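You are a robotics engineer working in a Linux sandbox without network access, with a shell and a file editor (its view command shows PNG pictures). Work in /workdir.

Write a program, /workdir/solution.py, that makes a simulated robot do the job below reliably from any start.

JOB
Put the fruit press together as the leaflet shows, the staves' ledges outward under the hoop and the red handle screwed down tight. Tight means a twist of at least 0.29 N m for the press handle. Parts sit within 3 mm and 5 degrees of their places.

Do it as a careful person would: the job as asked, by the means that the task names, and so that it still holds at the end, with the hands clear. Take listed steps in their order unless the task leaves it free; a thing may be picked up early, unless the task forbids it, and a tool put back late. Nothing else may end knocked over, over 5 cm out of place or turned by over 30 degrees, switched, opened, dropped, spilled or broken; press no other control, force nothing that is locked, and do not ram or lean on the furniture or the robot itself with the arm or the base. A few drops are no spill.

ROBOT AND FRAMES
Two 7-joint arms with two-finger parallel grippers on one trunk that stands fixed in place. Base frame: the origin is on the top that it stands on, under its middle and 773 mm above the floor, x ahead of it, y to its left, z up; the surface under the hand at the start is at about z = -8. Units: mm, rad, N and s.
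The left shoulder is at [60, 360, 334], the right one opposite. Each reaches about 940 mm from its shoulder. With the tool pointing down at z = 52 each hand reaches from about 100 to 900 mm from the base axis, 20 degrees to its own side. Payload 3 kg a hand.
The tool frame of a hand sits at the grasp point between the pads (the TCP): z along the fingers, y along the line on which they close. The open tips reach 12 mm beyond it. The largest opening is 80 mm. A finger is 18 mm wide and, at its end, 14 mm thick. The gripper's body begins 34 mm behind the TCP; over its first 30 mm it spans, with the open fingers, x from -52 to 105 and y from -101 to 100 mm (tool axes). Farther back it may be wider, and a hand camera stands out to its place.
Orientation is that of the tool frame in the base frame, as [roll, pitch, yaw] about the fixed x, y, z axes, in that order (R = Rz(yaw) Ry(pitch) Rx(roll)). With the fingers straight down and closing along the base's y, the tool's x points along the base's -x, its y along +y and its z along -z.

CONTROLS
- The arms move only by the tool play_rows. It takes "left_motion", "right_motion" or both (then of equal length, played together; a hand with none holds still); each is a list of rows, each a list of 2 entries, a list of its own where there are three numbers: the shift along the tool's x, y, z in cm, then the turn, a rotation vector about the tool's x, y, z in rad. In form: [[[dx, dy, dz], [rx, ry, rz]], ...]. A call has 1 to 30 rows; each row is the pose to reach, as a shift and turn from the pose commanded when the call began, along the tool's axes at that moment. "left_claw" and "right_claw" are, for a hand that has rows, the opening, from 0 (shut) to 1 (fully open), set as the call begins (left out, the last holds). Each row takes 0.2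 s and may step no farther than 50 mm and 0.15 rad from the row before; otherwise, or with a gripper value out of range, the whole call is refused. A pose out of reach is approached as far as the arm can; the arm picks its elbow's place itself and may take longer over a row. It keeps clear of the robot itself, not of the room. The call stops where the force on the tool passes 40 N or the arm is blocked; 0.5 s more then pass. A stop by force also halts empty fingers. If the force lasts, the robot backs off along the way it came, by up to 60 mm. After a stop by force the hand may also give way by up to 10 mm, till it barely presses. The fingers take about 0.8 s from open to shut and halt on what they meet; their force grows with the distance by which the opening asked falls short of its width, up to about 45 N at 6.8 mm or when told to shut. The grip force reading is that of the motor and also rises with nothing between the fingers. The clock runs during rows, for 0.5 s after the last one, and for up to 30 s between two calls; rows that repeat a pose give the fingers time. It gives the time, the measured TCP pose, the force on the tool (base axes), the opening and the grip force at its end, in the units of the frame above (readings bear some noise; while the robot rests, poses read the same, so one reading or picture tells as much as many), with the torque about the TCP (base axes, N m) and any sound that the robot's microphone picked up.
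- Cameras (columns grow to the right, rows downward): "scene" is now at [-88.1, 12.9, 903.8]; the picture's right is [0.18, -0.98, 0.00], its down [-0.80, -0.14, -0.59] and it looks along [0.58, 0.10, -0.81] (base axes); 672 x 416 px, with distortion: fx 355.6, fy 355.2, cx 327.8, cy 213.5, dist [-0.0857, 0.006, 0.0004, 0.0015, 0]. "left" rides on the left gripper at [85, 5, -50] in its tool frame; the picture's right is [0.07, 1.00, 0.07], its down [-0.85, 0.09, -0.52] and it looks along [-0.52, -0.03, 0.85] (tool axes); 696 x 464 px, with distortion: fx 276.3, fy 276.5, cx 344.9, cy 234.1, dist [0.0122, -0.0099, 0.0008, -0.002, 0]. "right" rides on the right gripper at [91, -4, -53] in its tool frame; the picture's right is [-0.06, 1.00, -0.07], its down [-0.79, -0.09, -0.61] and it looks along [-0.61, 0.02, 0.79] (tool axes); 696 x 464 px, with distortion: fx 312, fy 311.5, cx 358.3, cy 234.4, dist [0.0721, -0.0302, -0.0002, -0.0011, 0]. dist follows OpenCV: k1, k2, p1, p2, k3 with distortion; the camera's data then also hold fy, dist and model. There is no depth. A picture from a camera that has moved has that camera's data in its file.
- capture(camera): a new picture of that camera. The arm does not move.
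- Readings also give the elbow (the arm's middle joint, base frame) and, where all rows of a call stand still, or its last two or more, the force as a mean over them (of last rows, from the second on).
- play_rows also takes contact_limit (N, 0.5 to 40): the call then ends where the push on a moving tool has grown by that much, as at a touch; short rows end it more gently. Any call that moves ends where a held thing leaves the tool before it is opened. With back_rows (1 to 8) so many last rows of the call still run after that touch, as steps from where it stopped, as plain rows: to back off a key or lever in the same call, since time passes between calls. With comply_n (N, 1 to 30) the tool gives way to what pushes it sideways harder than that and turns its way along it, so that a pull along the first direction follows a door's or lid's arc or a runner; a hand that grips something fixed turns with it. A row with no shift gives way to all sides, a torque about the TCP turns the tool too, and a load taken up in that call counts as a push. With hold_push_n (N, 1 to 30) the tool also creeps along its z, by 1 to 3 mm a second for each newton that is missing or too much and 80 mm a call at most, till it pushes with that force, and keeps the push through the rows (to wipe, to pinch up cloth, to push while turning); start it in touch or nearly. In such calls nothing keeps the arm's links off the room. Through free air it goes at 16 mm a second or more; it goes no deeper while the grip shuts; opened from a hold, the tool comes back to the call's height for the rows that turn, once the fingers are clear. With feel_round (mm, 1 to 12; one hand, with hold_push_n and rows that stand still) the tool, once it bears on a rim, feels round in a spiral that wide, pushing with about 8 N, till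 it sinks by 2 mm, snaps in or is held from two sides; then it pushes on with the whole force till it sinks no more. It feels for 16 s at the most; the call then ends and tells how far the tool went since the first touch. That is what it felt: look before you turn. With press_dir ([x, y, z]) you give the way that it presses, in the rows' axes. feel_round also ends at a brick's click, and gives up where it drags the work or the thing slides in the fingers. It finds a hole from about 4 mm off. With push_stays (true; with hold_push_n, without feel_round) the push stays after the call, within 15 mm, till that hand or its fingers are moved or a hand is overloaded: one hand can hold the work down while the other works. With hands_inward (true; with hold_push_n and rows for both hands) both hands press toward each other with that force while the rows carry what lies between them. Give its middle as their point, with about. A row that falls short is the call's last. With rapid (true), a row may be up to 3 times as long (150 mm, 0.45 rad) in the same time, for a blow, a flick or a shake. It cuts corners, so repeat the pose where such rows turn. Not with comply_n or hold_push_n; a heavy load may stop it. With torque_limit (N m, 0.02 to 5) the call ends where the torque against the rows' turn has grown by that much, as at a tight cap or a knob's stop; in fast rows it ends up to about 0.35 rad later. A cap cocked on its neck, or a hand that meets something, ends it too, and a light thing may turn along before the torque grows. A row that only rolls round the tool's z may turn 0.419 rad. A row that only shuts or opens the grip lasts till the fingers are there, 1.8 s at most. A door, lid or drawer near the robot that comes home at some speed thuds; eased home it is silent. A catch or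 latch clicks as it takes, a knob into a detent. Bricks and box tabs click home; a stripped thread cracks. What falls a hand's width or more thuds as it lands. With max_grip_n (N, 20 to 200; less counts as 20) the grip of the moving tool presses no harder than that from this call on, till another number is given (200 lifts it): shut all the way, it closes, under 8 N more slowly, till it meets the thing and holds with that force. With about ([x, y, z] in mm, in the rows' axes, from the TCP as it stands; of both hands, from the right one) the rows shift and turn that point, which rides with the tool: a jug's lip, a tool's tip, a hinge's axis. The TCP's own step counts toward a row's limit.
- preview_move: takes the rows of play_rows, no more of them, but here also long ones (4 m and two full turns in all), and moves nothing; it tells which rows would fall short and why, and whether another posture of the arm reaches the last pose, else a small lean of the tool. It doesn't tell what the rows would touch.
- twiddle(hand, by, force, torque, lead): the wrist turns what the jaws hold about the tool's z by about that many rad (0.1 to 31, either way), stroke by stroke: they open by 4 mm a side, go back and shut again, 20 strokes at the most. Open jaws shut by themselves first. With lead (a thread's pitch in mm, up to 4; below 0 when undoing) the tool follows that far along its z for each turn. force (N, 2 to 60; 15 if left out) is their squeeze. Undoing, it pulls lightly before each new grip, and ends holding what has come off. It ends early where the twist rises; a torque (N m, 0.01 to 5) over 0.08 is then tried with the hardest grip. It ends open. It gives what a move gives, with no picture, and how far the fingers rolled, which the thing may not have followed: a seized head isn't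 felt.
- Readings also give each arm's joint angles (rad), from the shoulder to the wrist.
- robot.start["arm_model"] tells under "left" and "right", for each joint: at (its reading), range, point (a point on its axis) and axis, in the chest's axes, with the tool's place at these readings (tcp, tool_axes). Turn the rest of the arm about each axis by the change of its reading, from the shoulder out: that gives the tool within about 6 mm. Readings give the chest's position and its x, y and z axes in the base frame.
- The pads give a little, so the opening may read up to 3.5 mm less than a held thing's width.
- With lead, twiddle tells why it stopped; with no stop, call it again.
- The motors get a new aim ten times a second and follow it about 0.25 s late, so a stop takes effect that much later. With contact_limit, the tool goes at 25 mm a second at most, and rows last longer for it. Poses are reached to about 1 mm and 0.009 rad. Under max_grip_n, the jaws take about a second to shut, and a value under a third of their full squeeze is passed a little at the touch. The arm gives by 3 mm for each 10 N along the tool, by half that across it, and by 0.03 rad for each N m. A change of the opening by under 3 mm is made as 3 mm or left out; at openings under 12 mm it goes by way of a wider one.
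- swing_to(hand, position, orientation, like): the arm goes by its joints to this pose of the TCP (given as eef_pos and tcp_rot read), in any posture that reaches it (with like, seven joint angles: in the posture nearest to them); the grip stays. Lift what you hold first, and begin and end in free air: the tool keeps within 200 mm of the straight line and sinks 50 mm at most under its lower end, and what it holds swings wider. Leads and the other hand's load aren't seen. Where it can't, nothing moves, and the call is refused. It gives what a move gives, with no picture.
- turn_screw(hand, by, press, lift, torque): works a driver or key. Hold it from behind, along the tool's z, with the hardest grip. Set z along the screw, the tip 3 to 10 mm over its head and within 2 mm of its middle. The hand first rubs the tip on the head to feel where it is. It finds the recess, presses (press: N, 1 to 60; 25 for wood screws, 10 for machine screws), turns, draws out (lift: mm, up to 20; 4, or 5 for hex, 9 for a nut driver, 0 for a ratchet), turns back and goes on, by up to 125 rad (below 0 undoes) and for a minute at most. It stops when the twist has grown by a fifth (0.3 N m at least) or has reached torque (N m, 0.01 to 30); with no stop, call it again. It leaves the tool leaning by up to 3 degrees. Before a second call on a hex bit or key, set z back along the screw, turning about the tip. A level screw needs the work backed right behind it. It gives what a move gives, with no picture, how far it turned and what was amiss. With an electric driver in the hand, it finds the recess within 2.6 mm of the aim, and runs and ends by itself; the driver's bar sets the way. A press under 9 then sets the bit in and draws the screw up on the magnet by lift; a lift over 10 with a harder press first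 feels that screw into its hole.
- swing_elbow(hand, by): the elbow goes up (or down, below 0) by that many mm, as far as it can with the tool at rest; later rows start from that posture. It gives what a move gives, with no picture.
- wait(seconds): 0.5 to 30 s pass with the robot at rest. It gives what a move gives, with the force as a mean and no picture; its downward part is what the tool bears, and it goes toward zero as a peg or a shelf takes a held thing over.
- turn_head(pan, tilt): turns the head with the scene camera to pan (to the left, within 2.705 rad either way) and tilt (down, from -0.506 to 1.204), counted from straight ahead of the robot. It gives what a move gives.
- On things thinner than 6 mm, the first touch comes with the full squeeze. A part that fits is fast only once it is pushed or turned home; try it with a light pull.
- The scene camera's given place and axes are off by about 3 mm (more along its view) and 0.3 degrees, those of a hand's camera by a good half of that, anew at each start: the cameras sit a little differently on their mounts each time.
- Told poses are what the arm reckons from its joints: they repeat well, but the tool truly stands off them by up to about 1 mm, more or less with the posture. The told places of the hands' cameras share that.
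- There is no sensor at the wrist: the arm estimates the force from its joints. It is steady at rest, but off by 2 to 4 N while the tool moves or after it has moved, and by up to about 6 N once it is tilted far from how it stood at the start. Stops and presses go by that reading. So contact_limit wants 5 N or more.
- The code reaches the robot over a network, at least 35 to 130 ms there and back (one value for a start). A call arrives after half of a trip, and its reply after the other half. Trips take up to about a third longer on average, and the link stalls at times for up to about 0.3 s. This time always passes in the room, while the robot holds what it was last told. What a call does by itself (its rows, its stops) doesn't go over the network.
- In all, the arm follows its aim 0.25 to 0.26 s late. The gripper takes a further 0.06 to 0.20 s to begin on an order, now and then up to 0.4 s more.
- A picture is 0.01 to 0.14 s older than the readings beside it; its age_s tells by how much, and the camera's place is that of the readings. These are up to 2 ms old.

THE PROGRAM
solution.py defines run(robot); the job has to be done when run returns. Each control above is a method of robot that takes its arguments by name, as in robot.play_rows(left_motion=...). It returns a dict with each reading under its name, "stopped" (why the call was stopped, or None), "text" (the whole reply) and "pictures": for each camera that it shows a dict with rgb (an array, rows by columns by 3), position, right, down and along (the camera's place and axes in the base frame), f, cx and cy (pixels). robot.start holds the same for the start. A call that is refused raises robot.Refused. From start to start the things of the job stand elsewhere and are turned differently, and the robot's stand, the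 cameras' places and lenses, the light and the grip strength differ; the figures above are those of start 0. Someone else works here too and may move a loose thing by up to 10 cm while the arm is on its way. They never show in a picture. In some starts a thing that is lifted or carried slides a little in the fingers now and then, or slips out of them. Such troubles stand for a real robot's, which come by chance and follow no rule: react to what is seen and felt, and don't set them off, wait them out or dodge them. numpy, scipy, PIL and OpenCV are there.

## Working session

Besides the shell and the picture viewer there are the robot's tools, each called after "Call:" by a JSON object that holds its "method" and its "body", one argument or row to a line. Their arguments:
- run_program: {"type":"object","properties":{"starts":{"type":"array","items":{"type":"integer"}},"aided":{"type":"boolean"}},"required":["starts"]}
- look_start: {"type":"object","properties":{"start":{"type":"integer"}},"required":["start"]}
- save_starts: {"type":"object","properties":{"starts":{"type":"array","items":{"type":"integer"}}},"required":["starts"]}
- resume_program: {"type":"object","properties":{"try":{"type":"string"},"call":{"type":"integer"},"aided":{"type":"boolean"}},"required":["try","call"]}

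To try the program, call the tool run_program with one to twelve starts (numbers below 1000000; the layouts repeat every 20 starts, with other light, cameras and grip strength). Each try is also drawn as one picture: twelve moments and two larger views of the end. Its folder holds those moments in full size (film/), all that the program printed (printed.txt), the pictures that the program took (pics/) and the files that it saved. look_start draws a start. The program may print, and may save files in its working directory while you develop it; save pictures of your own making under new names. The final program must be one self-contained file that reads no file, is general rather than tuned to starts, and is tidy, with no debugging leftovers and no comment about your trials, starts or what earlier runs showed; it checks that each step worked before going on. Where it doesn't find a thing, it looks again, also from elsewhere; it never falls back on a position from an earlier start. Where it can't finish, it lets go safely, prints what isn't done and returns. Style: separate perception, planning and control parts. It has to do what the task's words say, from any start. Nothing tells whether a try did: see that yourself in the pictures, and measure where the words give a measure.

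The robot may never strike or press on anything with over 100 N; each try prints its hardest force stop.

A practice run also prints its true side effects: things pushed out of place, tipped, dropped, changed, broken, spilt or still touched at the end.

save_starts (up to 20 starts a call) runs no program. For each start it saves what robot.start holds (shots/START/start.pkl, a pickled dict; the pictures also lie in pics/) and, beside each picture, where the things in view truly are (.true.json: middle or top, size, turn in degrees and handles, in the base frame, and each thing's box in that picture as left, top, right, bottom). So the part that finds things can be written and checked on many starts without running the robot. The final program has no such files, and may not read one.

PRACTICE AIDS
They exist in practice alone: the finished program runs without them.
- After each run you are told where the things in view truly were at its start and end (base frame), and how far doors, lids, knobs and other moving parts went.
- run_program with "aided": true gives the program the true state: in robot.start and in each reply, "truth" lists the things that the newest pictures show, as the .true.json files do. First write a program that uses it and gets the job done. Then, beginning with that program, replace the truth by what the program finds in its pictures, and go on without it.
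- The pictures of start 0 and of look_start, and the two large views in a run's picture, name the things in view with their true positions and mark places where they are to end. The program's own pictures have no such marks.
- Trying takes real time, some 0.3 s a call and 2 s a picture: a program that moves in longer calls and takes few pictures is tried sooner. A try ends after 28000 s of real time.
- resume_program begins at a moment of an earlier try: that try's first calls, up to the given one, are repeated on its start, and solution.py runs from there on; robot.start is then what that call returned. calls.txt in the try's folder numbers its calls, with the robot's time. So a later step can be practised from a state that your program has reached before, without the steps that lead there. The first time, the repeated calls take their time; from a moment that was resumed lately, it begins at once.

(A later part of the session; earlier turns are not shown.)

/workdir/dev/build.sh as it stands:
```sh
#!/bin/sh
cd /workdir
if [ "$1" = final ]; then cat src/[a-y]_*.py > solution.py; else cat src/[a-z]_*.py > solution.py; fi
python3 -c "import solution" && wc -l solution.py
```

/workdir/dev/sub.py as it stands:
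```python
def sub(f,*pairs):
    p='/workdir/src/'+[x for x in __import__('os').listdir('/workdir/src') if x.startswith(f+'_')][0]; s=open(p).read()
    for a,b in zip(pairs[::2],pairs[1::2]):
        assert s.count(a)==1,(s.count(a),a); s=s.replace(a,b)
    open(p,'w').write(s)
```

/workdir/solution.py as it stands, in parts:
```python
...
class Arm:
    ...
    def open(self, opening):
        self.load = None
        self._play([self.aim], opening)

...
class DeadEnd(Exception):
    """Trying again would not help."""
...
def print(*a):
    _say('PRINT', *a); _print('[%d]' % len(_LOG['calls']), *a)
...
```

Call:
{"method": "run_program", "body": {
  "starts": [101,107,123,140,141,142,143,144,145,146,148,149],
  "aided": true
}}

```text
start 101: the program ran to its end; ended at 1151 s after 664 calls; force stops 0; side effects: none; picture: runs/038_start101/film.png
truly, at the start (base frame, mm): fruit press pan middle [584.0, -1.0, 70.0], turned 115.0 degrees; press drain plate middle [672.0, 335.0, 30.0], turned -50.0 degrees; press stave middle [482.0, -367.0, 44.0], turned 77.0 degrees; press stave middle [449.0, -278.0, 44.0], turned 94.0 degrees; press stave middle [448.0, -202.0, 44.0], turned 84.0 degrees; press stave middle [516.0, -375.0, 44.0], turned 95.0 degrees; press stave middle [514.0, -300.0, 44.0], turned 85.0 degrees; press stave middle [544.0, -215.0, 44.0], turned 87.0 degrees; press stave middle [597.0, -367.0, 44.0], turned 74.0 degrees; press stave middle [590.0, -300.0, 44.0], turned 86.0 degrees; press stave middle [620.0, -218.0, 44.0], turned 87.0 degrees; press stave middle [676.0, -298.0, 44.0], turned 94.0 degrees; press hoop middle [520.0, 347.0, 8.0], turned 111.0 degrees; pressing plate middle [581.0, 223.0, 15.0],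 turned -76.0 degrees; round press block middle [741.0, 242.0, 8.0], turned 148.0 degrees; round press block middle [769.0, 462.0, 0.0], turned -78.0 degrees
truly, at the end (base frame, mm): fruit press pan middle [584.0, -1.0, 70.0], turned 115.0 degrees; press drain plate middle [579.0, -4.0, 35.0], turned -109.0 degrees; press stave middle [617.0, 32.0, 48.0], turned 133.0 degrees; press stave middle [558.0, 42.0, 49.0], turned -155.0 degrees; press stave middle [589.0, 47.0, 48.0], turned 169.0 degrees; press stave middle [631.0, 2.0, 48.0], turned 97.0 degrees; press stave middle [625.0, -29.0, 48.0], turned 61.0 degrees; press stave middle [601.0, -51.0, 48.0], turned 25.0 degrees; press stave middle [541.0, -39.0, 48.0], turned -47.0 degrees; press stave middle [569.0, -55.0, 48.0], turned -11.0 degrees; press stave middle [528.0, -10.0, 48.0], turned -84.0 degrees; press stave middle [534.0, 22.0, 48.0], turned -120.0 degrees; press hoop middle [579.0, -5.0, 70.0], turned 114.0 degrees; pressing plate middle [580.0, -4.0, 79.0], turned -77.0 degrees; round press block middle [579.0, -4.0, 113.0], turned 147.0 degrees; round press block middle [579.0, -4.0, 100.0], turned -104.0 degrees
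[32] drain plate: it slipped out of the fingers
[68] drain plate: it slipped out of the fingers
[113] drain plate: it is not where it was
[131] drain plate: it slipped out of the fingers
twist [0.82, 0.88]
[660] The press is together and its handle is tight.
last step 16 calls 664 real 2002

start 107: the program ran to its end; ended at 1168 s after 644 calls; force stops 0; side effects: none; picture: runs/038_start107/film.png
truly, at the start (base frame, mm): fruit press pan middle [506.0, 39.0, 67.0], turned 98.0 degrees; press drain plate middle [691.0, 427.0, 26.0], turned -170.0 degrees; press stave middle [448.0, -340.0, 41.0], turned 90.0 degrees; press stave middle [414.0, -263.0, 41.0], turned 88.0 degrees; press stave middle [405.0, -186.0, 41.0], turned 74.0 degrees; press stave middle [487.0, -332.0, 41.0], turned 80.0 degrees; press stave middle [488.0, -261.0, 41.0], turned 95.0 degrees; press stave middle [487.0, -182.0, 41.0], turned 109.0 degrees; press stave middle [582.0, -340.0, 41.0], turned 91.0 degrees; press stave middle [595.0, -246.0, 41.0], turned 92.0 degrees; press stave middle [579.0, -182.0, 41.0], turned 91.0 degrees; press stave middle [672.0, -245.0, 41.0], turned 97.0 degrees; press hoop middle [404.0, 389.0, 6.0], turned 153.0 degrees; pressing plate middle [540.0, 266.0, 14.0], turned -115.0 degrees; round press block middle [592.0, 400.0, 6.0], turned 49.0 degrees; round press block middle [633.0, 347.0, 6.0], turned 122.0 degrees
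truly, at the end (base frame, mm): fruit press pan middle [506.0, 38.0, 67.0], turned 98.0 degrees; press drain plate middle [501.0, 38.0, 33.0], turned -160.0 degrees; press stave middle [546.0, 60.0, 46.0], turned 116.0 degrees; press stave middle [551.0, 29.0, 46.0], turned 80.0 degrees; press stave middle [525.0, 82.0, 46.0], turned 151.0 degrees; press stave middle [477.0, -7.0, 46.0], turned -28.0 degrees; press stave middle [508.0, -13.0, 46.0], turned 6.0 degrees; press stave middle [536.0, 1.0, 46.0], turned 43.0 degrees; press stave middle [451.0, 46.0, 46.0], turned -100.0 degrees; press stave middle [466.0, 74.0, 46.0], turned -136.0 degrees; press stave middle [455.0, 16.0, 46.0], turned -64.0 degrees; press stave middle [494.0, 88.0, 46.0], turned -172.0 degrees; press hoop middle [501.0, 38.0, 66.0], turned -83.0 degrees; pressing plate middle [501.0, 38.0, 75.0], turned -111.0 degrees; round press block middle [501.0, 38.0, 109.0], turned 53.0 degrees; round press block middle [501.0, 38.0, 96.0], turned 157.0 degrees
[32] drain plate: it slipped out of the fingers
[378] block: it slipped out of the fingers
[435] handle: it slipped out of the fingers
[467] handle: it lies the other way up
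twist [1.11, 0.95]
[639] The press is together and its handle is tight.
last step 16 calls 644 real 2053

start 123: the program ran to its end; ended at 966 s after 555 calls; force stops 0; side effects: none; picture: runs/038_start123/film.png
truly, at the start (base frame, mm): fruit press pan middle [509.0, 59.0, 69.0], turned 86.0 degrees; press drain plate middle [580.0, 394.0, 29.0], turned 137.0 degrees; press stave middle [398.0, -326.0, 43.0], turned 83.0 degrees; press stave middle [400.0, -240.0, 43.0], turned 98.0 degrees; press stave middle [435.0, -171.0, 43.0], turned 86.0 degrees; press stave middle [473.0, -340.0, 43.0], turned 92.0 degrees; press stave middle [510.0, -251.0, 43.0], turned 92.0 degrees; press stave middle [481.0, -176.0, 43.0], turned 85.0 degrees; press stave middle [566.0, -333.0, 43.0], turned 88.0 degrees; press stave middle [548.0, -268.0, 43.0], turned 86.0 degrees; press stave middle [588.0, -166.0, 43.0], turned 95.0 degrees; press stave middle [629.0, -256.0, 43.0], turned 88.0 degrees; press hoop middle [376.0, 404.0, 6.0], turned -160.0 degrees; pressing plate middle [467.0, 281.0, 14.0], turned 112.0 degrees; round press block middle [643.0, 248.0, 7.0], turned 90.0 degrees; round press block middle [641.0, 317.0, 7.0], turned 94.0 degrees
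truly, at the end (base frame, mm): fruit press pan middle [509.0, 59.0, 69.0], turned 85.0 degrees; press drain plate middle [503.0, 60.0, 34.0], turned 150.0 degrees; press stave middle [537.0, 99.0, 47.0], turned 139.0 degrees; press stave middle [508.0, 111.0, 47.0], turned 176.0 degrees; press stave middle [553.0, 71.0, 47.0], turned 103.0 degrees; press stave middle [551.0, 40.0, 47.0], turned 67.0 degrees; press stave middle [499.0, 8.0, 47.0], turned -5.0 degrees; press stave middle [530.0, 16.0, 47.0], turned 31.0 degrees; press stave middle [453.0, 48.0, 47.0], turned -76.0 degrees; press stave middle [469.0, 21.0, 47.0], turned -41.0 degrees; press stave middle [455.0, 80.0, 47.0], turned -113.0 degrees; press stave middle [476.0, 105.0, 47.0], turned -149.0 degrees; press hoop middle [503.0, 61.0, 68.0], turned -95.0 degrees; pressing plate middle [504.0, 60.0, 78.0], turned 116.0 degrees; round press block middle [503.0, 60.0, 98.0], turned 78.0 degrees; round press block middle [503.0, 61.0, 112.0], turned 97.0 degrees
[32] drain plate: it slipped out of the fingers
twist [0.81, 0.84]
[550] The press is together and its handle is tight.
last step 16 calls 555 real 1654

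start 140: the program ran to its end; ended at 1207 s after 608 calls; force stops 0; side effects: none; picture: runs/038_start140/film.png
truly, at the start (base frame, mm): fruit press pan middle [571.0, 49.0, 67.0], turned 111.0 degrees; press drain plate middle [552.0, 426.0, 28.0], turned -160.0 degrees; press stave middle [409.0, -303.0, 41.0], turned 84.0 degrees; press stave middle [400.0, -226.0, 41.0], turned 93.0 degrees; press stave middle [399.0, -159.0, 41.0], turned 81.0 degrees; press stave middle [476.0, -318.0, 41.0], turned 88.0 degrees; press stave middle [512.0, -237.0, 41.0], turned 86.0 degrees; press stave middle [468.0, -152.0, 41.0], turned 107.0 degrees; press stave middle [556.0, -312.0, 41.0], turned 102.0 degrees; press stave middle [586.0, -241.0, 41.0], turned 92.0 degrees; press stave middle [551.0, -155.0, 41.0], turned 95.0 degrees; press stave middle [661.0, -226.0, 41.0], turned 101.0 degrees; press hoop middle [376.0, 426.0, 6.0], turned -153.0 degrees; pressing plate middle [527.0, 292.0, 13.0], turned 2.0 degrees; round press block middle [666.0, 306.0, 6.0], turned -122.0 degrees; round press block middle [537.0, 525.0, 3.0], turned -147.0 degrees
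truly, at the end (base frame, mm): fruit press pan middle [571.0, 49.0, 67.0], turned 110.0 degrees; press drain plate middle [565.0, 47.0, 33.0], turned -156.0 degrees; press stave middle [616.0, 49.0, 46.0], turned 92.0 degrees; press stave middle [579.0, 96.0, 46.0], turned 164.0 degrees; press stave middle [605.0, 79.0, 46.0], turned 128.0 degrees; press stave middle [584.0, 0.0, 46.0], turned 21.0 degrees; press stave middle [552.0, -2.0, 46.0], turned -15.0 degrees; press stave middle [608.0, 19.0, 46.0], turned 57.0 degrees; press stave middle [515.0, 45.0, 46.0], turned -88.0 degrees; press stave middle [522.0, 75.0, 46.0], turned -124.0 degrees; press stave middle [526.0, 15.0, 46.0], turned -52.0 degrees; press stave middle [547.0, 95.0, 46.0], turned -159.0 degrees; press hoop middle [565.0, 48.0, 67.0], turned -68.0 degrees; pressing plate middle [566.0, 48.0, 75.0], turned 6.0 degrees; round press block middle [566.0, 47.0, 96.0], turned -118.0 degrees; round press block middle [565.0, 47.0, 109.0], turned 157.0 degrees
[69] stave: it slipped out of the fingers
[131] stave: it slipped out of the fingers
[343] hoop: it slipped out of the fingers
twist [0.84, 0.99]
[603] The press is together and its handle is tight.
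last step 16 calls 608 real 1979

start 141: the program ran to its end; ended at 1265 s after 633 calls; force stops 0; side effects: none; picture: runs/038_start141/film.png
truly, at the start (base frame, mm): fruit press pan middle [584.0, -1.0, 70.0], turned 115.0 degrees; press drain plate middle [672.0, 335.0, 30.0], turned -50.0 degrees; press stave middle [482.0, -367.0, 44.0], turned 77.0 degrees; press stave middle [449.0, -278.0, 44.0], turned 94.0 degrees; press stave middle [448.0, -202.0, 44.0], turned 84.0 degrees; press stave middle [516.0, -375.0, 44.0], turned 95.0 degrees; press stave middle [514.0, -300.0, 44.0], turned 85.0 degrees; press stave middle [544.0, -215.0, 44.0], turned 87.0 degrees; press stave middle [597.0, -366.0, 44.0], turned 74.0 degrees; press stave middle [590.0, -300.0, 44.0], turned 86.0 degrees; press stave middle [620.0, -218.0, 44.0], turned 87.0 degrees; press stave middle [676.0, -298.0, 44.0], turned 94.0 degrees; press hoop middle [520.0, 347.0, 8.0], turned 111.0 degrees; pressing plate middle [581.0, 223.0, 15.0], turned -76.0 degrees; round press block middle [741.0, 242.0, 8.0], turned 148.0 degrees; round press block middle [769.0, 462.0, 0.0], turned -78.0 degrees
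truly, at the end (base frame, mm): fruit press pan middle [633.0, -16.0, 70.0], turned 114.0 degrees; press drain plate middle [628.0, -18.0, 35.0], turned 159.0 degrees; press stave middle [608.0, 27.0, 49.0], turned -156.0 degrees; press stave middle [639.0, 31.0, 49.0], turned 168.0 degrees; press stave middle [667.0, 16.0, 48.0], turned 132.0 degrees; press stave middle [680.0, -13.0, 48.0], turned 96.0 degrees; press stave middle [673.0, -45.0, 48.0], turned 60.0 degrees; press stave middle [649.0, -66.0, 48.0], turned 24.0 degrees; press stave middle [589.0, -54.0, 48.0], turned -48.0 degrees; press stave middle [617.0, -69.0, 48.0], turned -12.0 degrees; press stave middle [576.0, -24.0, 48.0], turned -84.0 degrees; press stave middle [583.0, 7.0, 48.0], turned -120.0 degrees; press hoop middle [628.0, -19.0, 69.0], turned 114.0 degrees; pressing plate middle [605.0, 152.0, 8.0], turned 114.0 degrees; round press block middle [741.0, 242.0, 8.0], turned 148.0 degrees; round press block middle [769.0, 462.0, 0.0], turned -78.0 degrees
[47] drain plate: it slipped out of the fingers
[399] pressing plate: it slipped out of the fingers
[425] pressing plate: the hand cannot get at it
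[445] pressing plate: the hand cannot get at it
[465] pressing plate: the hand cannot get at it
[629] Stopped: the pressing plate is not to be found. Not done: pressing plate, block, block, washer, handle
last step 12 calls 633 real 1625

start 142: the program ran to its end; ended at 1103 s after 568 calls; force stops 0; side effects: none; picture: runs/038_start142/film.png
truly, at the start (base frame, mm): fruit press pan middle [471.0, -31.0, 74.0], turned 104.0 degrees; press drain plate middle [534.0, 298.0, 36.0], turned -123.0 degrees; press stave middle [327.0, -411.0, 48.0], turned 89.0 degrees; press stave middle [341.0, -339.0, 48.0], turned 103.0 degrees; press stave middle [367.0, -247.0, 48.0], turned 84.0 degrees; press stave middle [444.0, -403.0, 48.0], turned 104.0 degrees; press stave middle [433.0, -334.0, 48.0], turned 84.0 degrees; press stave middle [459.0, -248.0, 48.0], turned 81.0 degrees; press stave middle [480.0, -426.0, 48.0], turned 73.0 degrees; press stave middle [485.0, -340.0, 48.0], turned 73.0 degrees; press stave middle [517.0, -263.0, 48.0], turned 84.0 degrees; press stave middle [558.0, -349.0, 48.0], turned 68.0 degrees; press hoop middle [387.0, 367.0, 12.0], turned 89.0 degrees; pressing plate middle [500.0, 206.0, 21.0], turned -131.0 degrees; round press block middle [637.0, 141.0, 13.0], turned -153.0 degrees; round press block middle [657.0, 225.0, 13.0], turned 62.0 degrees
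truly, at the end (base frame, mm): fruit press pan middle [471.0, -31.0, 74.0], turned 104.0 degrees; press drain plate middle [465.0, -32.0, 40.0], turned -178.0 degrees; press stave middle [453.0, 17.0, 53.0], turned -166.0 degrees; press stave middle [485.0, 15.0, 53.0], turned 159.0 degrees; press stave middle [509.0, -5.0, 53.0], turned 123.0 degrees; press stave middle [506.0, -65.0, 53.0], turned 50.0 degrees; press stave middle [517.0, -36.0, 53.0], turned 87.0 degrees; press stave middle [479.0, -82.0, 53.0], turned 14.0 degrees; press stave middle [447.0, -80.0, 53.0], turned -22.0 degrees; press stave middle [423.0, -60.0, 53.0], turned -58.0 degrees; press stave middle [415.0, -29.0, 53.0], turned -94.0 degrees; press stave middle [426.0, 0.0, 53.0], turned -130.0 degrees; press hoop middle [467.0, -33.0, 74.0], turned 105.0 degrees; pressing plate middle [530.0, 130.0, 18.0], turned 93.0 degrees; round press block middle [637.0, 141.0, 13.0], turned -153.0 degrees; round press block middle [657.0, 225.0, 13.0], turned 62.0 degrees
[32] drain plate: it slipped out of the fingers
[328] pressing plate: it slipped out of the fingers
[354] pressing plate: the hand cannot get at it
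[374] pressing plate: the hand cannot get at it
[394] pressing plate: the hand cannot get at it
[564] Stopped: the pressing plate is not to be found. Not done: pressing plate, block, block, washer, handle
last step 12 calls 568 real 1435

start 143: the program ran to its end; ended at 1037 s after 600 calls; force stops 0; side effects: none; picture: runs/038_start143/film.png
truly, at the start (base frame, mm): fruit press pan middle [509.0, 59.0, 69.0], turned 86.0 degrees; press drain plate middle [580.0, 394.0, 29.0], turned 137.0 degrees; press stave middle [398.0, -326.0, 43.0], turned 83.0 degrees; press stave middle [400.0, -240.0, 43.0], turned 98.0 degrees; press stave middle [435.0, -171.0, 43.0], turned 86.0 degrees; press stave middle [473.0, -340.0, 43.0], turned 92.0 degrees; press stave middle [510.0, -251.0, 43.0], turned 92.0 degrees; press stave middle [481.0, -176.0, 43.0], turned 85.0 degrees; press stave middle [566.0, -333.0, 43.0], turned 88.0 degrees; press stave middle [548.0, -268.0, 43.0], turned 86.0 degrees; press stave middle [588.0, -166.0, 43.0], turned 95.0 degrees; press stave middle [629.0, -256.0, 43.0], turned 88.0 degrees; press hoop middle [376.0, 404.0, 6.0], turned -160.0 degrees; pressing plate middle [467.0, 281.0, 14.0], turned 112.0 degrees; round press block middle [643.0, 248.0, 7.0], turned 90.0 degrees; round press block middle [641.0, 317.0, 7.0], turned 94.0 degrees
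truly, at the end (base frame, mm): fruit press pan middle [510.0, 59.0, 69.0], turned 86.0 degrees; press drain plate middle [504.0, 60.0, 34.0], turned 49.0 degrees; press stave middle [538.0, 99.0, 47.0], turned 140.0 degrees; press stave middle [508.0, 111.0, 47.0], turned 176.0 degrees; press stave middle [554.0, 71.0, 47.0], turned 103.0 degrees; press stave middle [552.0, 39.0, 47.0], turned 68.0 degrees; press stave middle [501.0, 8.0, 47.0], turned -4.0 degrees; press stave middle [531.0, 15.0, 47.0], turned 32.0 degrees; press stave middle [454.0, 47.0, 47.0], turned -76.0 degrees; press stave middle [471.0, 20.0, 47.0], turned -40.0 degrees; press stave middle [456.0, 79.0, 47.0], turned -112.0 degrees; press stave middle [477.0, 104.0, 47.0], turned -148.0 degrees; press hoop middle [504.0, 60.0, 68.0], turned -94.0 degrees; pressing plate middle [504.0, 59.0, 78.0], turned 116.0 degrees; round press block middle [504.0, 59.0, 98.0], turned 94.0 degrees; round press block middle [504.0, 59.0, 112.0], turned 94.0 degrees
[32] drain plate: it slipped out of the fingers
[379] block: it slipped out of the fingers
[404] block: it slipped out of the fingers
twist [0.82, 0.65]
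[595] The press is together and its handle is tight.
last step 16 calls 600 real 1752

start 144: the program ran to its end; ended at 1546 s after 727 calls; force stops 0; side effects: none; picture: runs/038_start144/film.png
truly, at the start (base frame, mm): fruit press pan middle [585.0, -59.0, 70.0], turned 81.0 degrees; press drain plate middle [631.0, 362.0, 31.0], turned -135.0 degrees; press stave middle [424.0, -409.0, 44.0], turned 98.0 degrees; press stave middle [421.0, -313.0, 44.0], turned 76.0 degrees; press stave middle [456.0, -243.0, 44.0], turned 85.0 degrees; press stave middle [499.0, -400.0, 44.0], turned 94.0 degrees; press stave middle [502.0, -349.0, 44.0], turned 101.0 degrees; press stave middle [554.0, -241.0, 44.0], turned 65.0 degrees; press stave middle [568.0, -407.0, 44.0], turned 75.0 degrees; press stave middle [581.0, -342.0, 44.0], turned 93.0 degrees; press stave middle [624.0, -253.0, 44.0], turned 81.0 degrees; press stave middle [662.0, -324.0, 44.0], turned 81.0 degrees; press hoop middle [469.0, 391.0, 5.0], turned -169.0 degrees; pressing plate middle [612.0, 188.0, 15.0], turned 50.0 degrees; round press block middle [719.0, 190.0, 8.0], turned -77.0 degrees; round press block middle [722.0, 301.0, 8.0], turned 144.0 degrees
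truly, at the end (base frame, mm): fruit press pan middle [585.0, -59.0, 70.0], turned 80.0 degrees; press drain plate middle [580.0, -58.0, 35.0], turned -132.0 degrees; press stave middle [603.0, -104.0, 49.0], turned 26.0 degrees; press stave middle [571.0, -109.0, 49.0], turned -10.0 degrees; press stave middle [543.0, -95.0, 49.0], turned -46.0 degrees; press stave middle [529.0, -66.0, 49.0], turned -82.0 degrees; press stave middle [588.0, -8.0, 49.0], turned 171.0 degrees; press stave middle [534.0, -35.0, 49.0], turned -118.0 degrees; press stave middle [556.0, -12.0, 49.0], turned -153.0 degrees; press stave middle [631.0, -51.0, 49.0], turned 98.0 degrees; press stave middle [617.0, -22.0, 49.0], turned 134.0 degrees; press stave middle [625.0, -83.0, 49.0], turned 62.0 degrees; press hoop middle [580.0, -58.0, 69.0], turned -99.0 degrees; pressing plate middle [581.0, -58.0, 79.0], turned 53.0 degrees; round press block middle [580.0, -58.0, 113.0], turned -74.0 degrees; round press block middle [580.0, -59.0, 99.0], turned 147.0 degrees
[68] stave: it slipped out of the fingers
[93] stave: it slipped out of the fingers
[310] stave: the fingers met something on their way in
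[321] stave: the fingers met something on their way in
[401] stave: it is not where it was
twist [0.67, 0.64]
[723] The press is together and its handle is tight.
last step 16 calls 727 real 2459

start 145: the program ran to its end; ended at 1743 s after 822 calls; force stops 0; side effects: none; picture: runs/038_start145/film.png
truly, at the start (base frame, mm): fruit press pan middle [523.0, 70.0, 70.0], turned 105.0 degrees; press drain plate middle [496.0, 453.0, 29.0], turned -22.0 degrees; press stave middle [407.0, -341.0, 43.0], turned 103.0 degrees; press stave middle [394.0, -249.0, 43.0], turned 98.0 degrees; press stave middle [432.0, -151.0, 43.0], turned 80.0 degrees; press stave middle [483.0, -333.0, 43.0], turned 95.0 degrees; press stave middle [476.0, -254.0, 43.0], turned 103.0 degrees; press stave middle [478.0, -159.0, 43.0], turned 94.0 degrees; press stave middle [557.0, -317.0, 43.0], turned 101.0 degrees; press stave middle [559.0, -234.0, 43.0], turned 86.0 degrees; press stave middle [553.0, -164.0, 43.0], turned 77.0 degrees; press stave middle [635.0, -226.0, 43.0], turned 96.0 degrees; press hoop middle [383.0, 383.0, 5.0], turned -69.0 degrees; pressing plate middle [497.0, 307.0, 13.0], turned 70.0 degrees; round press block middle [598.0, 286.0, 5.0], turned -121.0 degrees; round press block middle [593.0, 357.0, 5.0], turned 53.0 degrees
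truly, at the end (base frame, mm): fruit press pan middle [523.0, 70.0, 70.0], turned 105.0 degrees; press drain plate middle [517.0, 68.0, 34.0], turned -21.0 degrees; press stave middle [571.0, 65.0, 48.0], turned 87.0 degrees; press stave middle [563.0, 97.0, 48.0], turned 123.0 degrees; press stave middle [503.0, 120.0, 48.0], turned -165.0 degrees; press stave middle [536.0, 118.0, 48.0], turned 159.0 degrees; press stave middle [559.0, 34.0, 48.0], turned 51.0 degrees; press stave middle [531.0, 16.0, 48.0], turned 16.0 degrees; press stave middle [497.0, 18.0, 48.0], turned -21.0 degrees; press stave middle [463.0, 71.0, 48.0], turned -93.0 degrees; press stave middle [471.0, 39.0, 48.0], turned -57.0 degrees; press stave middle [475.0, 102.0, 48.0], turned -129.0 degrees; press hoop middle [517.0, 68.0, 70.0], turned -75.0 degrees; pressing plate middle [517.0, 68.0, 79.0], turned 35.0 degrees; round press block middle [516.0, 68.0, 101.0], turned -132.0 degrees; round press block middle [517.0, 67.0, 115.0], turned 57.0 degrees
[32] drain plate: it slipped out of the fingers
[180] stave: it slipped out of the fingers
[253] stave: it slipped out of the fingers
[551] pressing plate: it slipped out of the fingers
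[594] pressing plate: it slipped out of the fingers
twist [0.82, 0.76]
[817] The press is together and its handle is tight.
last step 16 calls 822 real 2599

start 146: the program ran to its end; ended at 800 s after 483 calls; force stops 0; side effects: none; picture: runs/038_start146/film.png
truly, at the start (base frame, mm): fruit press pan middle [496.0, 25.0, 76.0], turned 82.0 degrees; press drain plate middle [641.0, 321.0, 36.0], turned -32.0 degrees; press stave middle [304.0, -364.0, 49.0], turned 79.0 degrees; press stave middle [318.0, -207.0, 49.0], turned 88.0 degrees; press stave middle [395.0, -378.0, 49.0], turned 84.0 degrees; press stave middle [378.0, -293.0, 49.0], turned 100.0 degrees; press stave middle [396.0, -213.0, 49.0], turned 74.0 degrees; press stave middle [457.0, -369.0, 49.0], turned 76.0 degrees; press stave middle [480.0, -305.0, 49.0], turned 84.0 degrees; press stave middle [469.0, -208.0, 49.0], turned 89.0 degrees; press stave middle [573.0, -299.0, 49.0], turned 84.0 degrees; press hoop middle [413.0, 353.0, 13.0], turned -138.0 degrees; pressing plate middle [488.0, 233.0, 21.0], turned -32.0 degrees; round press block middle [642.0, 184.0, 13.0], turned 140.0 degrees; round press block middle [518.0, 329.0, 13.0], turned -34.0 degrees; brass thrust ring middle [337.0, 233.0, 10.0], turned 53.0 degrees
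truly, at the end (base frame, mm): fruit press pan middle [496.0, 25.0, 76.0], turned 82.0 degrees; press drain plate middle [490.0, 26.0, 41.0], turned -28.0 degrees; press stave middle [527.0, 63.0, 54.0], turned 136.0 degrees; press stave middle [497.0, 78.0, 54.0], turned 172.0 degrees; press stave middle [542.0, 35.0, 54.0], turned 100.0 degrees; press stave middle [514.0, -20.0, 54.0], turned 28.0 degrees; press stave middle [537.0, 2.0, 54.0], turned 64.0 degrees; press stave middle [483.0, -26.0, 54.0], turned -8.0 degrees; press stave middle [454.0, -12.0, 54.0], turned -44.0 degrees; press stave middle [444.0, 49.0, 54.0], turned -116.0 degrees; press stave middle [439.0, 17.0, 54.0], turned -80.0 degrees; press stave middle [466.0, 73.0, 54.0], turned -152.0 degrees; press hoop middle [490.0, 27.0, 76.0], turned -98.0 degrees; pressing plate middle [491.0, 26.0, 85.0], turned -29.0 degrees; round press block middle [489.0, 26.0, 106.0], turned 143.0 degrees; round press block middle [489.0, 26.0, 119.0], turned -31.0 degrees
[289] pressing plate: it slipped out of the fingers
twist [1.06, 1.19]
[478] The press is together and its handle is tight.
last step 16 calls 483 real 1425

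start 148: the program ran to its end; ended at 1016 s after 581 calls; force stops 0; side effects: none; picture: runs/038_start148/film.png
truly, at the start (base frame, mm): fruit press pan middle [511.0, -54.0, 71.0], turned 96.0 degrees; press drain plate middle [580.0, 367.0, 33.0], turned 103.0 degrees; press stave middle [366.0, -403.0, 46.0], turned 67.0 degrees; press stave middle [390.0, -326.0, 46.0], turned 85.0 degrees; press stave middle [376.0, -234.0, 46.0], turned 68.0 degrees; press stave middle [457.0, -412.0, 46.0], turned 85.0 degrees; press stave middle [465.0, -333.0, 46.0], turned 85.0 degrees; press stave middle [472.0, -254.0, 46.0], turned 85.0 degrees; press stave middle [511.0, -408.0, 46.0], turned 65.0 degrees; press stave middle [559.0, -328.0, 46.0], turned 98.0 degrees; press stave middle [530.0, -258.0, 46.0], turned 85.0 degrees; press stave middle [587.0, -341.0, 46.0], turned 89.0 degrees; press hoop middle [396.0, 316.0, 10.0], turned -173.0 degrees; pressing plate middle [569.0, 167.0, 18.0], turned -9.0 degrees; round press block middle [712.0, 167.0, 10.0], turned -99.0 degrees; round press block middle [686.0, 245.0, 10.0], turned 157.0 degrees
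truly, at the end (base frame, mm): fruit press pan middle [511.0, -54.0, 71.0], turned 96.0 degrees; press drain plate middle [505.0, -54.0, 37.0], turned 108.0 degrees; press stave middle [500.0, -3.0, 50.0], turned -174.0 degrees; press stave middle [552.0, -34.0, 50.0], turned 114.0 degrees; press stave middle [531.0, -10.0, 50.0], turned 150.0 degrees; press stave middle [555.0, -65.0, 50.0], turned 77.0 degrees; press stave middle [539.0, -92.0, 50.0], turned 42.0 degrees; press stave middle [511.0, -105.0, 50.0], turned 6.0 degrees; press stave middle [480.0, -98.0, 50.0], turned -30.0 degrees; press stave middle [456.0, -44.0, 50.0], turned -102.0 degrees; press stave middle [459.0, -75.0, 50.0], turned -66.0 degrees; press stave middle [471.0, -16.0, 50.0], turned -138.0 degrees; press hoop middle [506.0, -54.0, 71.0], turned -84.0 degrees; pressing plate middle [507.0, -54.0, 80.0], turned -4.0 degrees; round press block middle [505.0, -54.0, 100.0], turned -107.0 degrees; round press block middle [506.0, -53.0, 113.0], turned 161.0 degrees
[247] hoop: it slipped out of the fingers
[348] block: it slipped out of the fingers
[373] block: it slipped out of the fingers
twist [1.04, 0.99]
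[576] The press is together and its handle is tight.
last step 16 calls 581 real 1686

start 149: the program ran to its end; ended at 839 s after 509 calls; force stops 0; side effects: none; picture: runs/038_start149/film.png
truly, at the start (base frame, mm): fruit press pan middle [550.0, 115.0, 70.0], turned 70.0 degrees; press drain plate middle [536.0, 478.0, 29.0], turned -86.0 degrees; press stave middle [477.0, -273.0, 43.0], turned 88.0 degrees; press stave middle [450.0, -211.0, 43.0], turned 95.0 degrees; press stave middle [457.0, -107.0, 43.0], turned 110.0 degrees; press stave middle [536.0, -287.0, 43.0], turned 95.0 degrees; press stave middle [505.0, -206.0, 43.0], turned 83.0 degrees; press stave middle [520.0, -120.0, 43.0], turned 95.0 degrees; press stave middle [586.0, -275.0, 43.0], turned 88.0 degrees; press stave middle [607.0, -196.0, 43.0], turned 98.0 degrees; press stave middle [579.0, -98.0, 43.0], turned 111.0 degrees; press stave middle [673.0, -210.0, 43.0], turned 110.0 degrees; press hoop middle [359.0, 457.0, 3.0], turned -99.0 degrees; pressing plate middle [558.0, 352.0, 13.0], turned 159.0 degrees; round press block middle [670.0, 373.0, 5.0], turned 95.0 degrees; round press block middle [653.0, 435.0, 5.0], turned 5.0 degrees
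truly, at the end (base frame, mm): fruit press pan middle [550.0, 115.0, 70.0], turned 70.0 degrees; press drain plate middle [545.0, 117.0, 34.0], turned -78.0 degrees; press stave middle [598.0, 115.0, 48.0], turned 88.0 degrees; press stave middle [563.0, 168.0, 48.0], turned 160.0 degrees; press stave middle [589.0, 147.0, 48.0], turned 124.0 degrees; press stave middle [526.0, 67.0, 48.0], turned -20.0 degrees; press stave middle [587.0, 84.0, 48.0], turned 52.0 degrees; press stave middle [559.0, 66.0, 48.0], turned 16.0 degrees; press stave middle [491.0, 119.0, 48.0], turned -92.0 degrees; press stave middle [502.0, 151.0, 48.0], turned -128.0 degrees; press stave middle [500.0, 88.0, 48.0], turned -56.0 degrees; press stave middle [530.0, 169.0, 48.0], turned -164.0 degrees; press hoop middle [545.0, 118.0, 69.0], turned -110.0 degrees; pressing plate middle [545.0, 118.0, 79.0], turned 163.0 degrees; round press block middle [544.0, 117.0, 101.0], turned 70.0 degrees; round press block middle [545.0, 118.0, 114.0], turned 10.0 degrees
[316] block: it slipped out of the fingers
[353] washer: the fingers shut on nothing
twist [1.0, 0.81]
[505] The press is together and its handle is tight.
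last step 16 calls 509 real 1471
```

```bash
cd /workdir/dev; for s in 141 142; do grep "INJECT" ../runs/038_start$s/log.txt; done; ./lg 038_141 410 426 130 | grep "pressing" | head -4; ./lg 038_142 340 355 130 | grep "pressing" | head -4; ./lg 038_149 345 362 140 | grep -v "^\[[0-9]*\] [lr] " | head -14; python3 L.py 1 2 038_141:419,422 038_142:348,351
```

```text
[45] INJECT drain plate [637.4  60.1 222.6]
[397] INJECT pressing plate [621.1  15.9 192.5]
[30] INJECT drain plate [502.4 151.4 223.7]
[326] INJECT pressing plate [468.5   1.3 194.4]
[412] fit fit_seated pressing plate 0.09 [626.75 -20.11 64.74] moved [-0.36 -1.18 -0.95] tilt 1.3 yaw 23.5
[412] fit fit_seated pressing plate 0.10 [627.24 -18.98 67.86] moved [0.1 0.04 0.25] tilt 9.2 yaw 23.8
[425] fit fit_lying pressing plate 0.69 [605.79 151.75 21.89] moved [-0.58 -0.69 0.32] tilt 180.0 yaw -39.6
[425] fit fit_lying pressing plate 0.68 [605.75 151.73 21.87] moved [-0.98 -0.76 0.26] tilt 179.8 yaw -41.2
[341] fit fit_seated pressing plate 0.12 [465.69 -31.39 70.18] moved [0.6 0.4 0.39] tilt 1.4 yaw 14.4
[341] fit fit_seated pressing plate 0.11 [465.99 -31. 70.78] moved [ 0.3 0.36 -0.86] tilt 1.0 yaw 14.4
[354] fit fit_lying pressing plate 0.58 [274.87 118.49 -10.25] moved [-1.23 -1.92 -2.69] tilt 0.0 yaw 0.0
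[354] fit fit_lying pressing plate 0.77 [275.42 125.42 9.96] moved [-0.14 -0.5 5.14] tilt 24.5 yaw 1.0
[346] capture left
[346] fit track_pan pan 0.71 [543.95 117.11 -8.27] moved [ 0.2 -0.03 0. ] tilt 0.0 yaw -19.8
[346] fit fit_seated block 0.57 [545.31 117.83 109.98] moved [0.23 0.55 0.9 ] tilt 1.8 yaw -19.8
[346] fit fit_seated block 0.58 [545.85 118.14 110.65] moved [0.06 0.17 0.56] tilt 2.3 yaw -19.8
[346] STEP 15 washer
[350] capture left
[350] fit fit_lying washer 0.72 [462.13 297.8 -0.04] moved [ 0.16 -0.14 -0.48] tilt 0.0 yaw 0.0
[350] fit fit_lying washer 0.72 [461.82 297.71 -0.37] moved [1.07 0.42 0.68] tilt 0.4 yaw 0.0
[350] fit look_closely washer 0.71 [461.71 297.74 -0.5 ] moved [-0.42 -0.06 -0.46] tilt 0.0 yaw 0.0
[350] GRIP left washer purpose 0 cost -0.7 w 28.4 open 44.4 depth 6.3 at [ 0. 0. 13.78] lean 0.00
[353] PRINT washer: the fingers shut on nothing
[358] capture left
[361] capture left
[361] fit fit_lying washer 0.75 [514.77 316.3 -1.32] moved [-0.26 -0.03 -0.76] tilt 0.0 yaw 0.0
```

View /workdir/v/a.png

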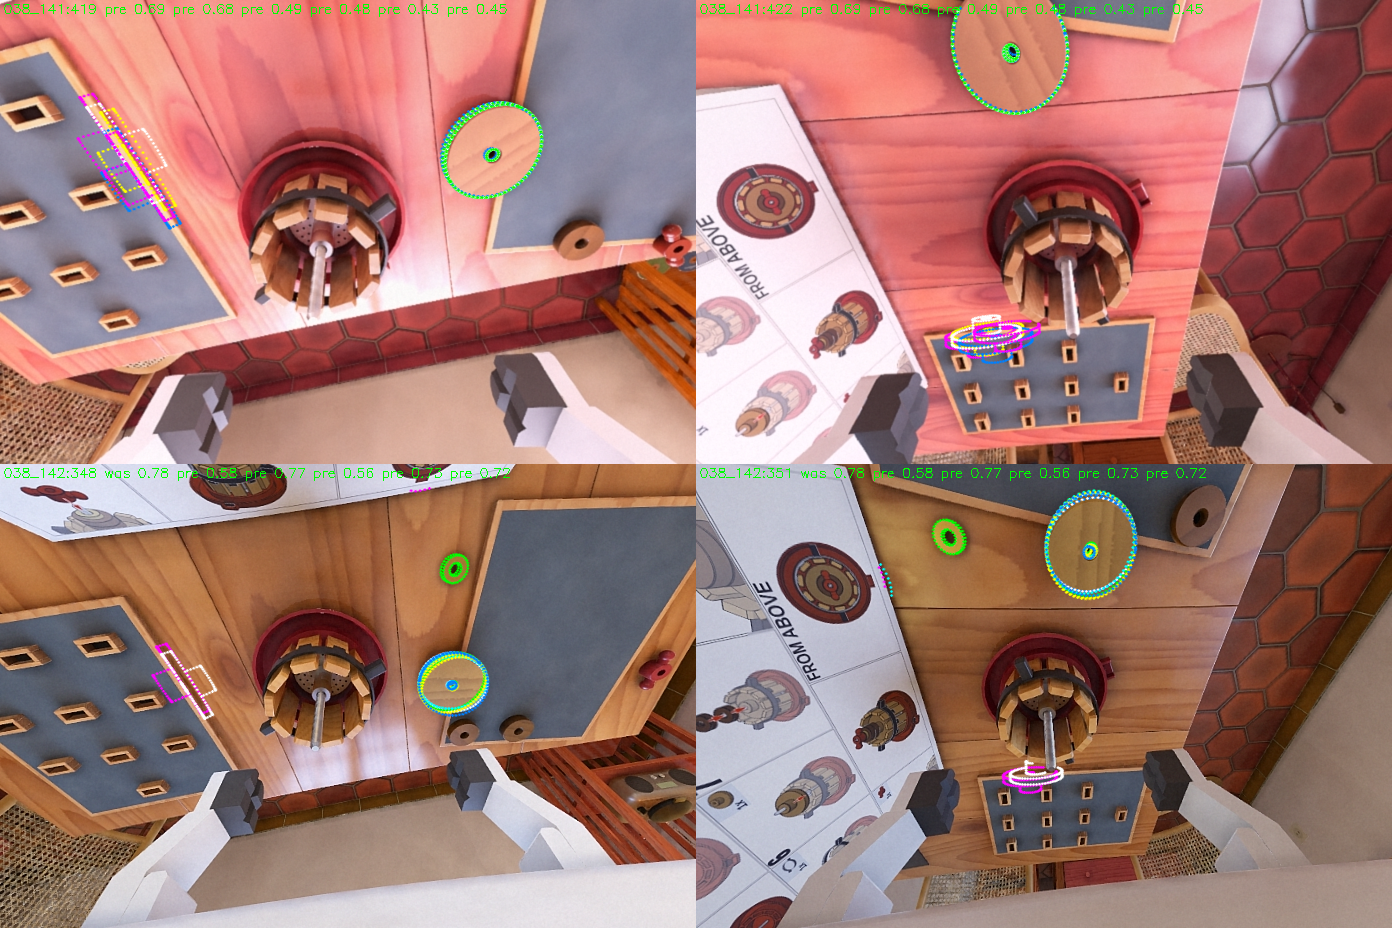

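```bash
cd /workdir/dev; python3 - <<'E'
from sub import sub
sub('a','''perception (finding shapes in the
hand cameras' pictures), planning''','''perception (finding shapes in the
cameras' pictures), planning''')
sub('g','''raise DeadEnd(f"the {shape.name} is not to be found")''','''raise DeadEnd(f"no {shape.name} is found that a hand can get at")''')
E
cp -r ../src ../src_v039; ./build.sh final; awk 'length>120' ../solution.py; grep -n "_LOG\|_INJ\|truth\|open(\"\|pickle\|imwrite" ../solution.py | head; python3 -c "
import ast,sys; ast.parse(open('/workdir/solution.py').read()); print('ok')"; tail -12 ../solution.py; cp ../solution.py ../final_v039.py
```

```text
2022 solution.py
ok
                    arm.open(arm.width + 10)
                arm.park()


def run(robot):
    job = Job(robot)
    try:
        job.build()
        print("The press is together and its handle is tight.")
    except Exception as trouble:  # whatever it was, the hands have to let go safely
        print(f"Stopped: {trouble}. Not done:", ", ".join(shape.name for shape, _ in job.to_do) or "the last check")
    job.withdraw()
```

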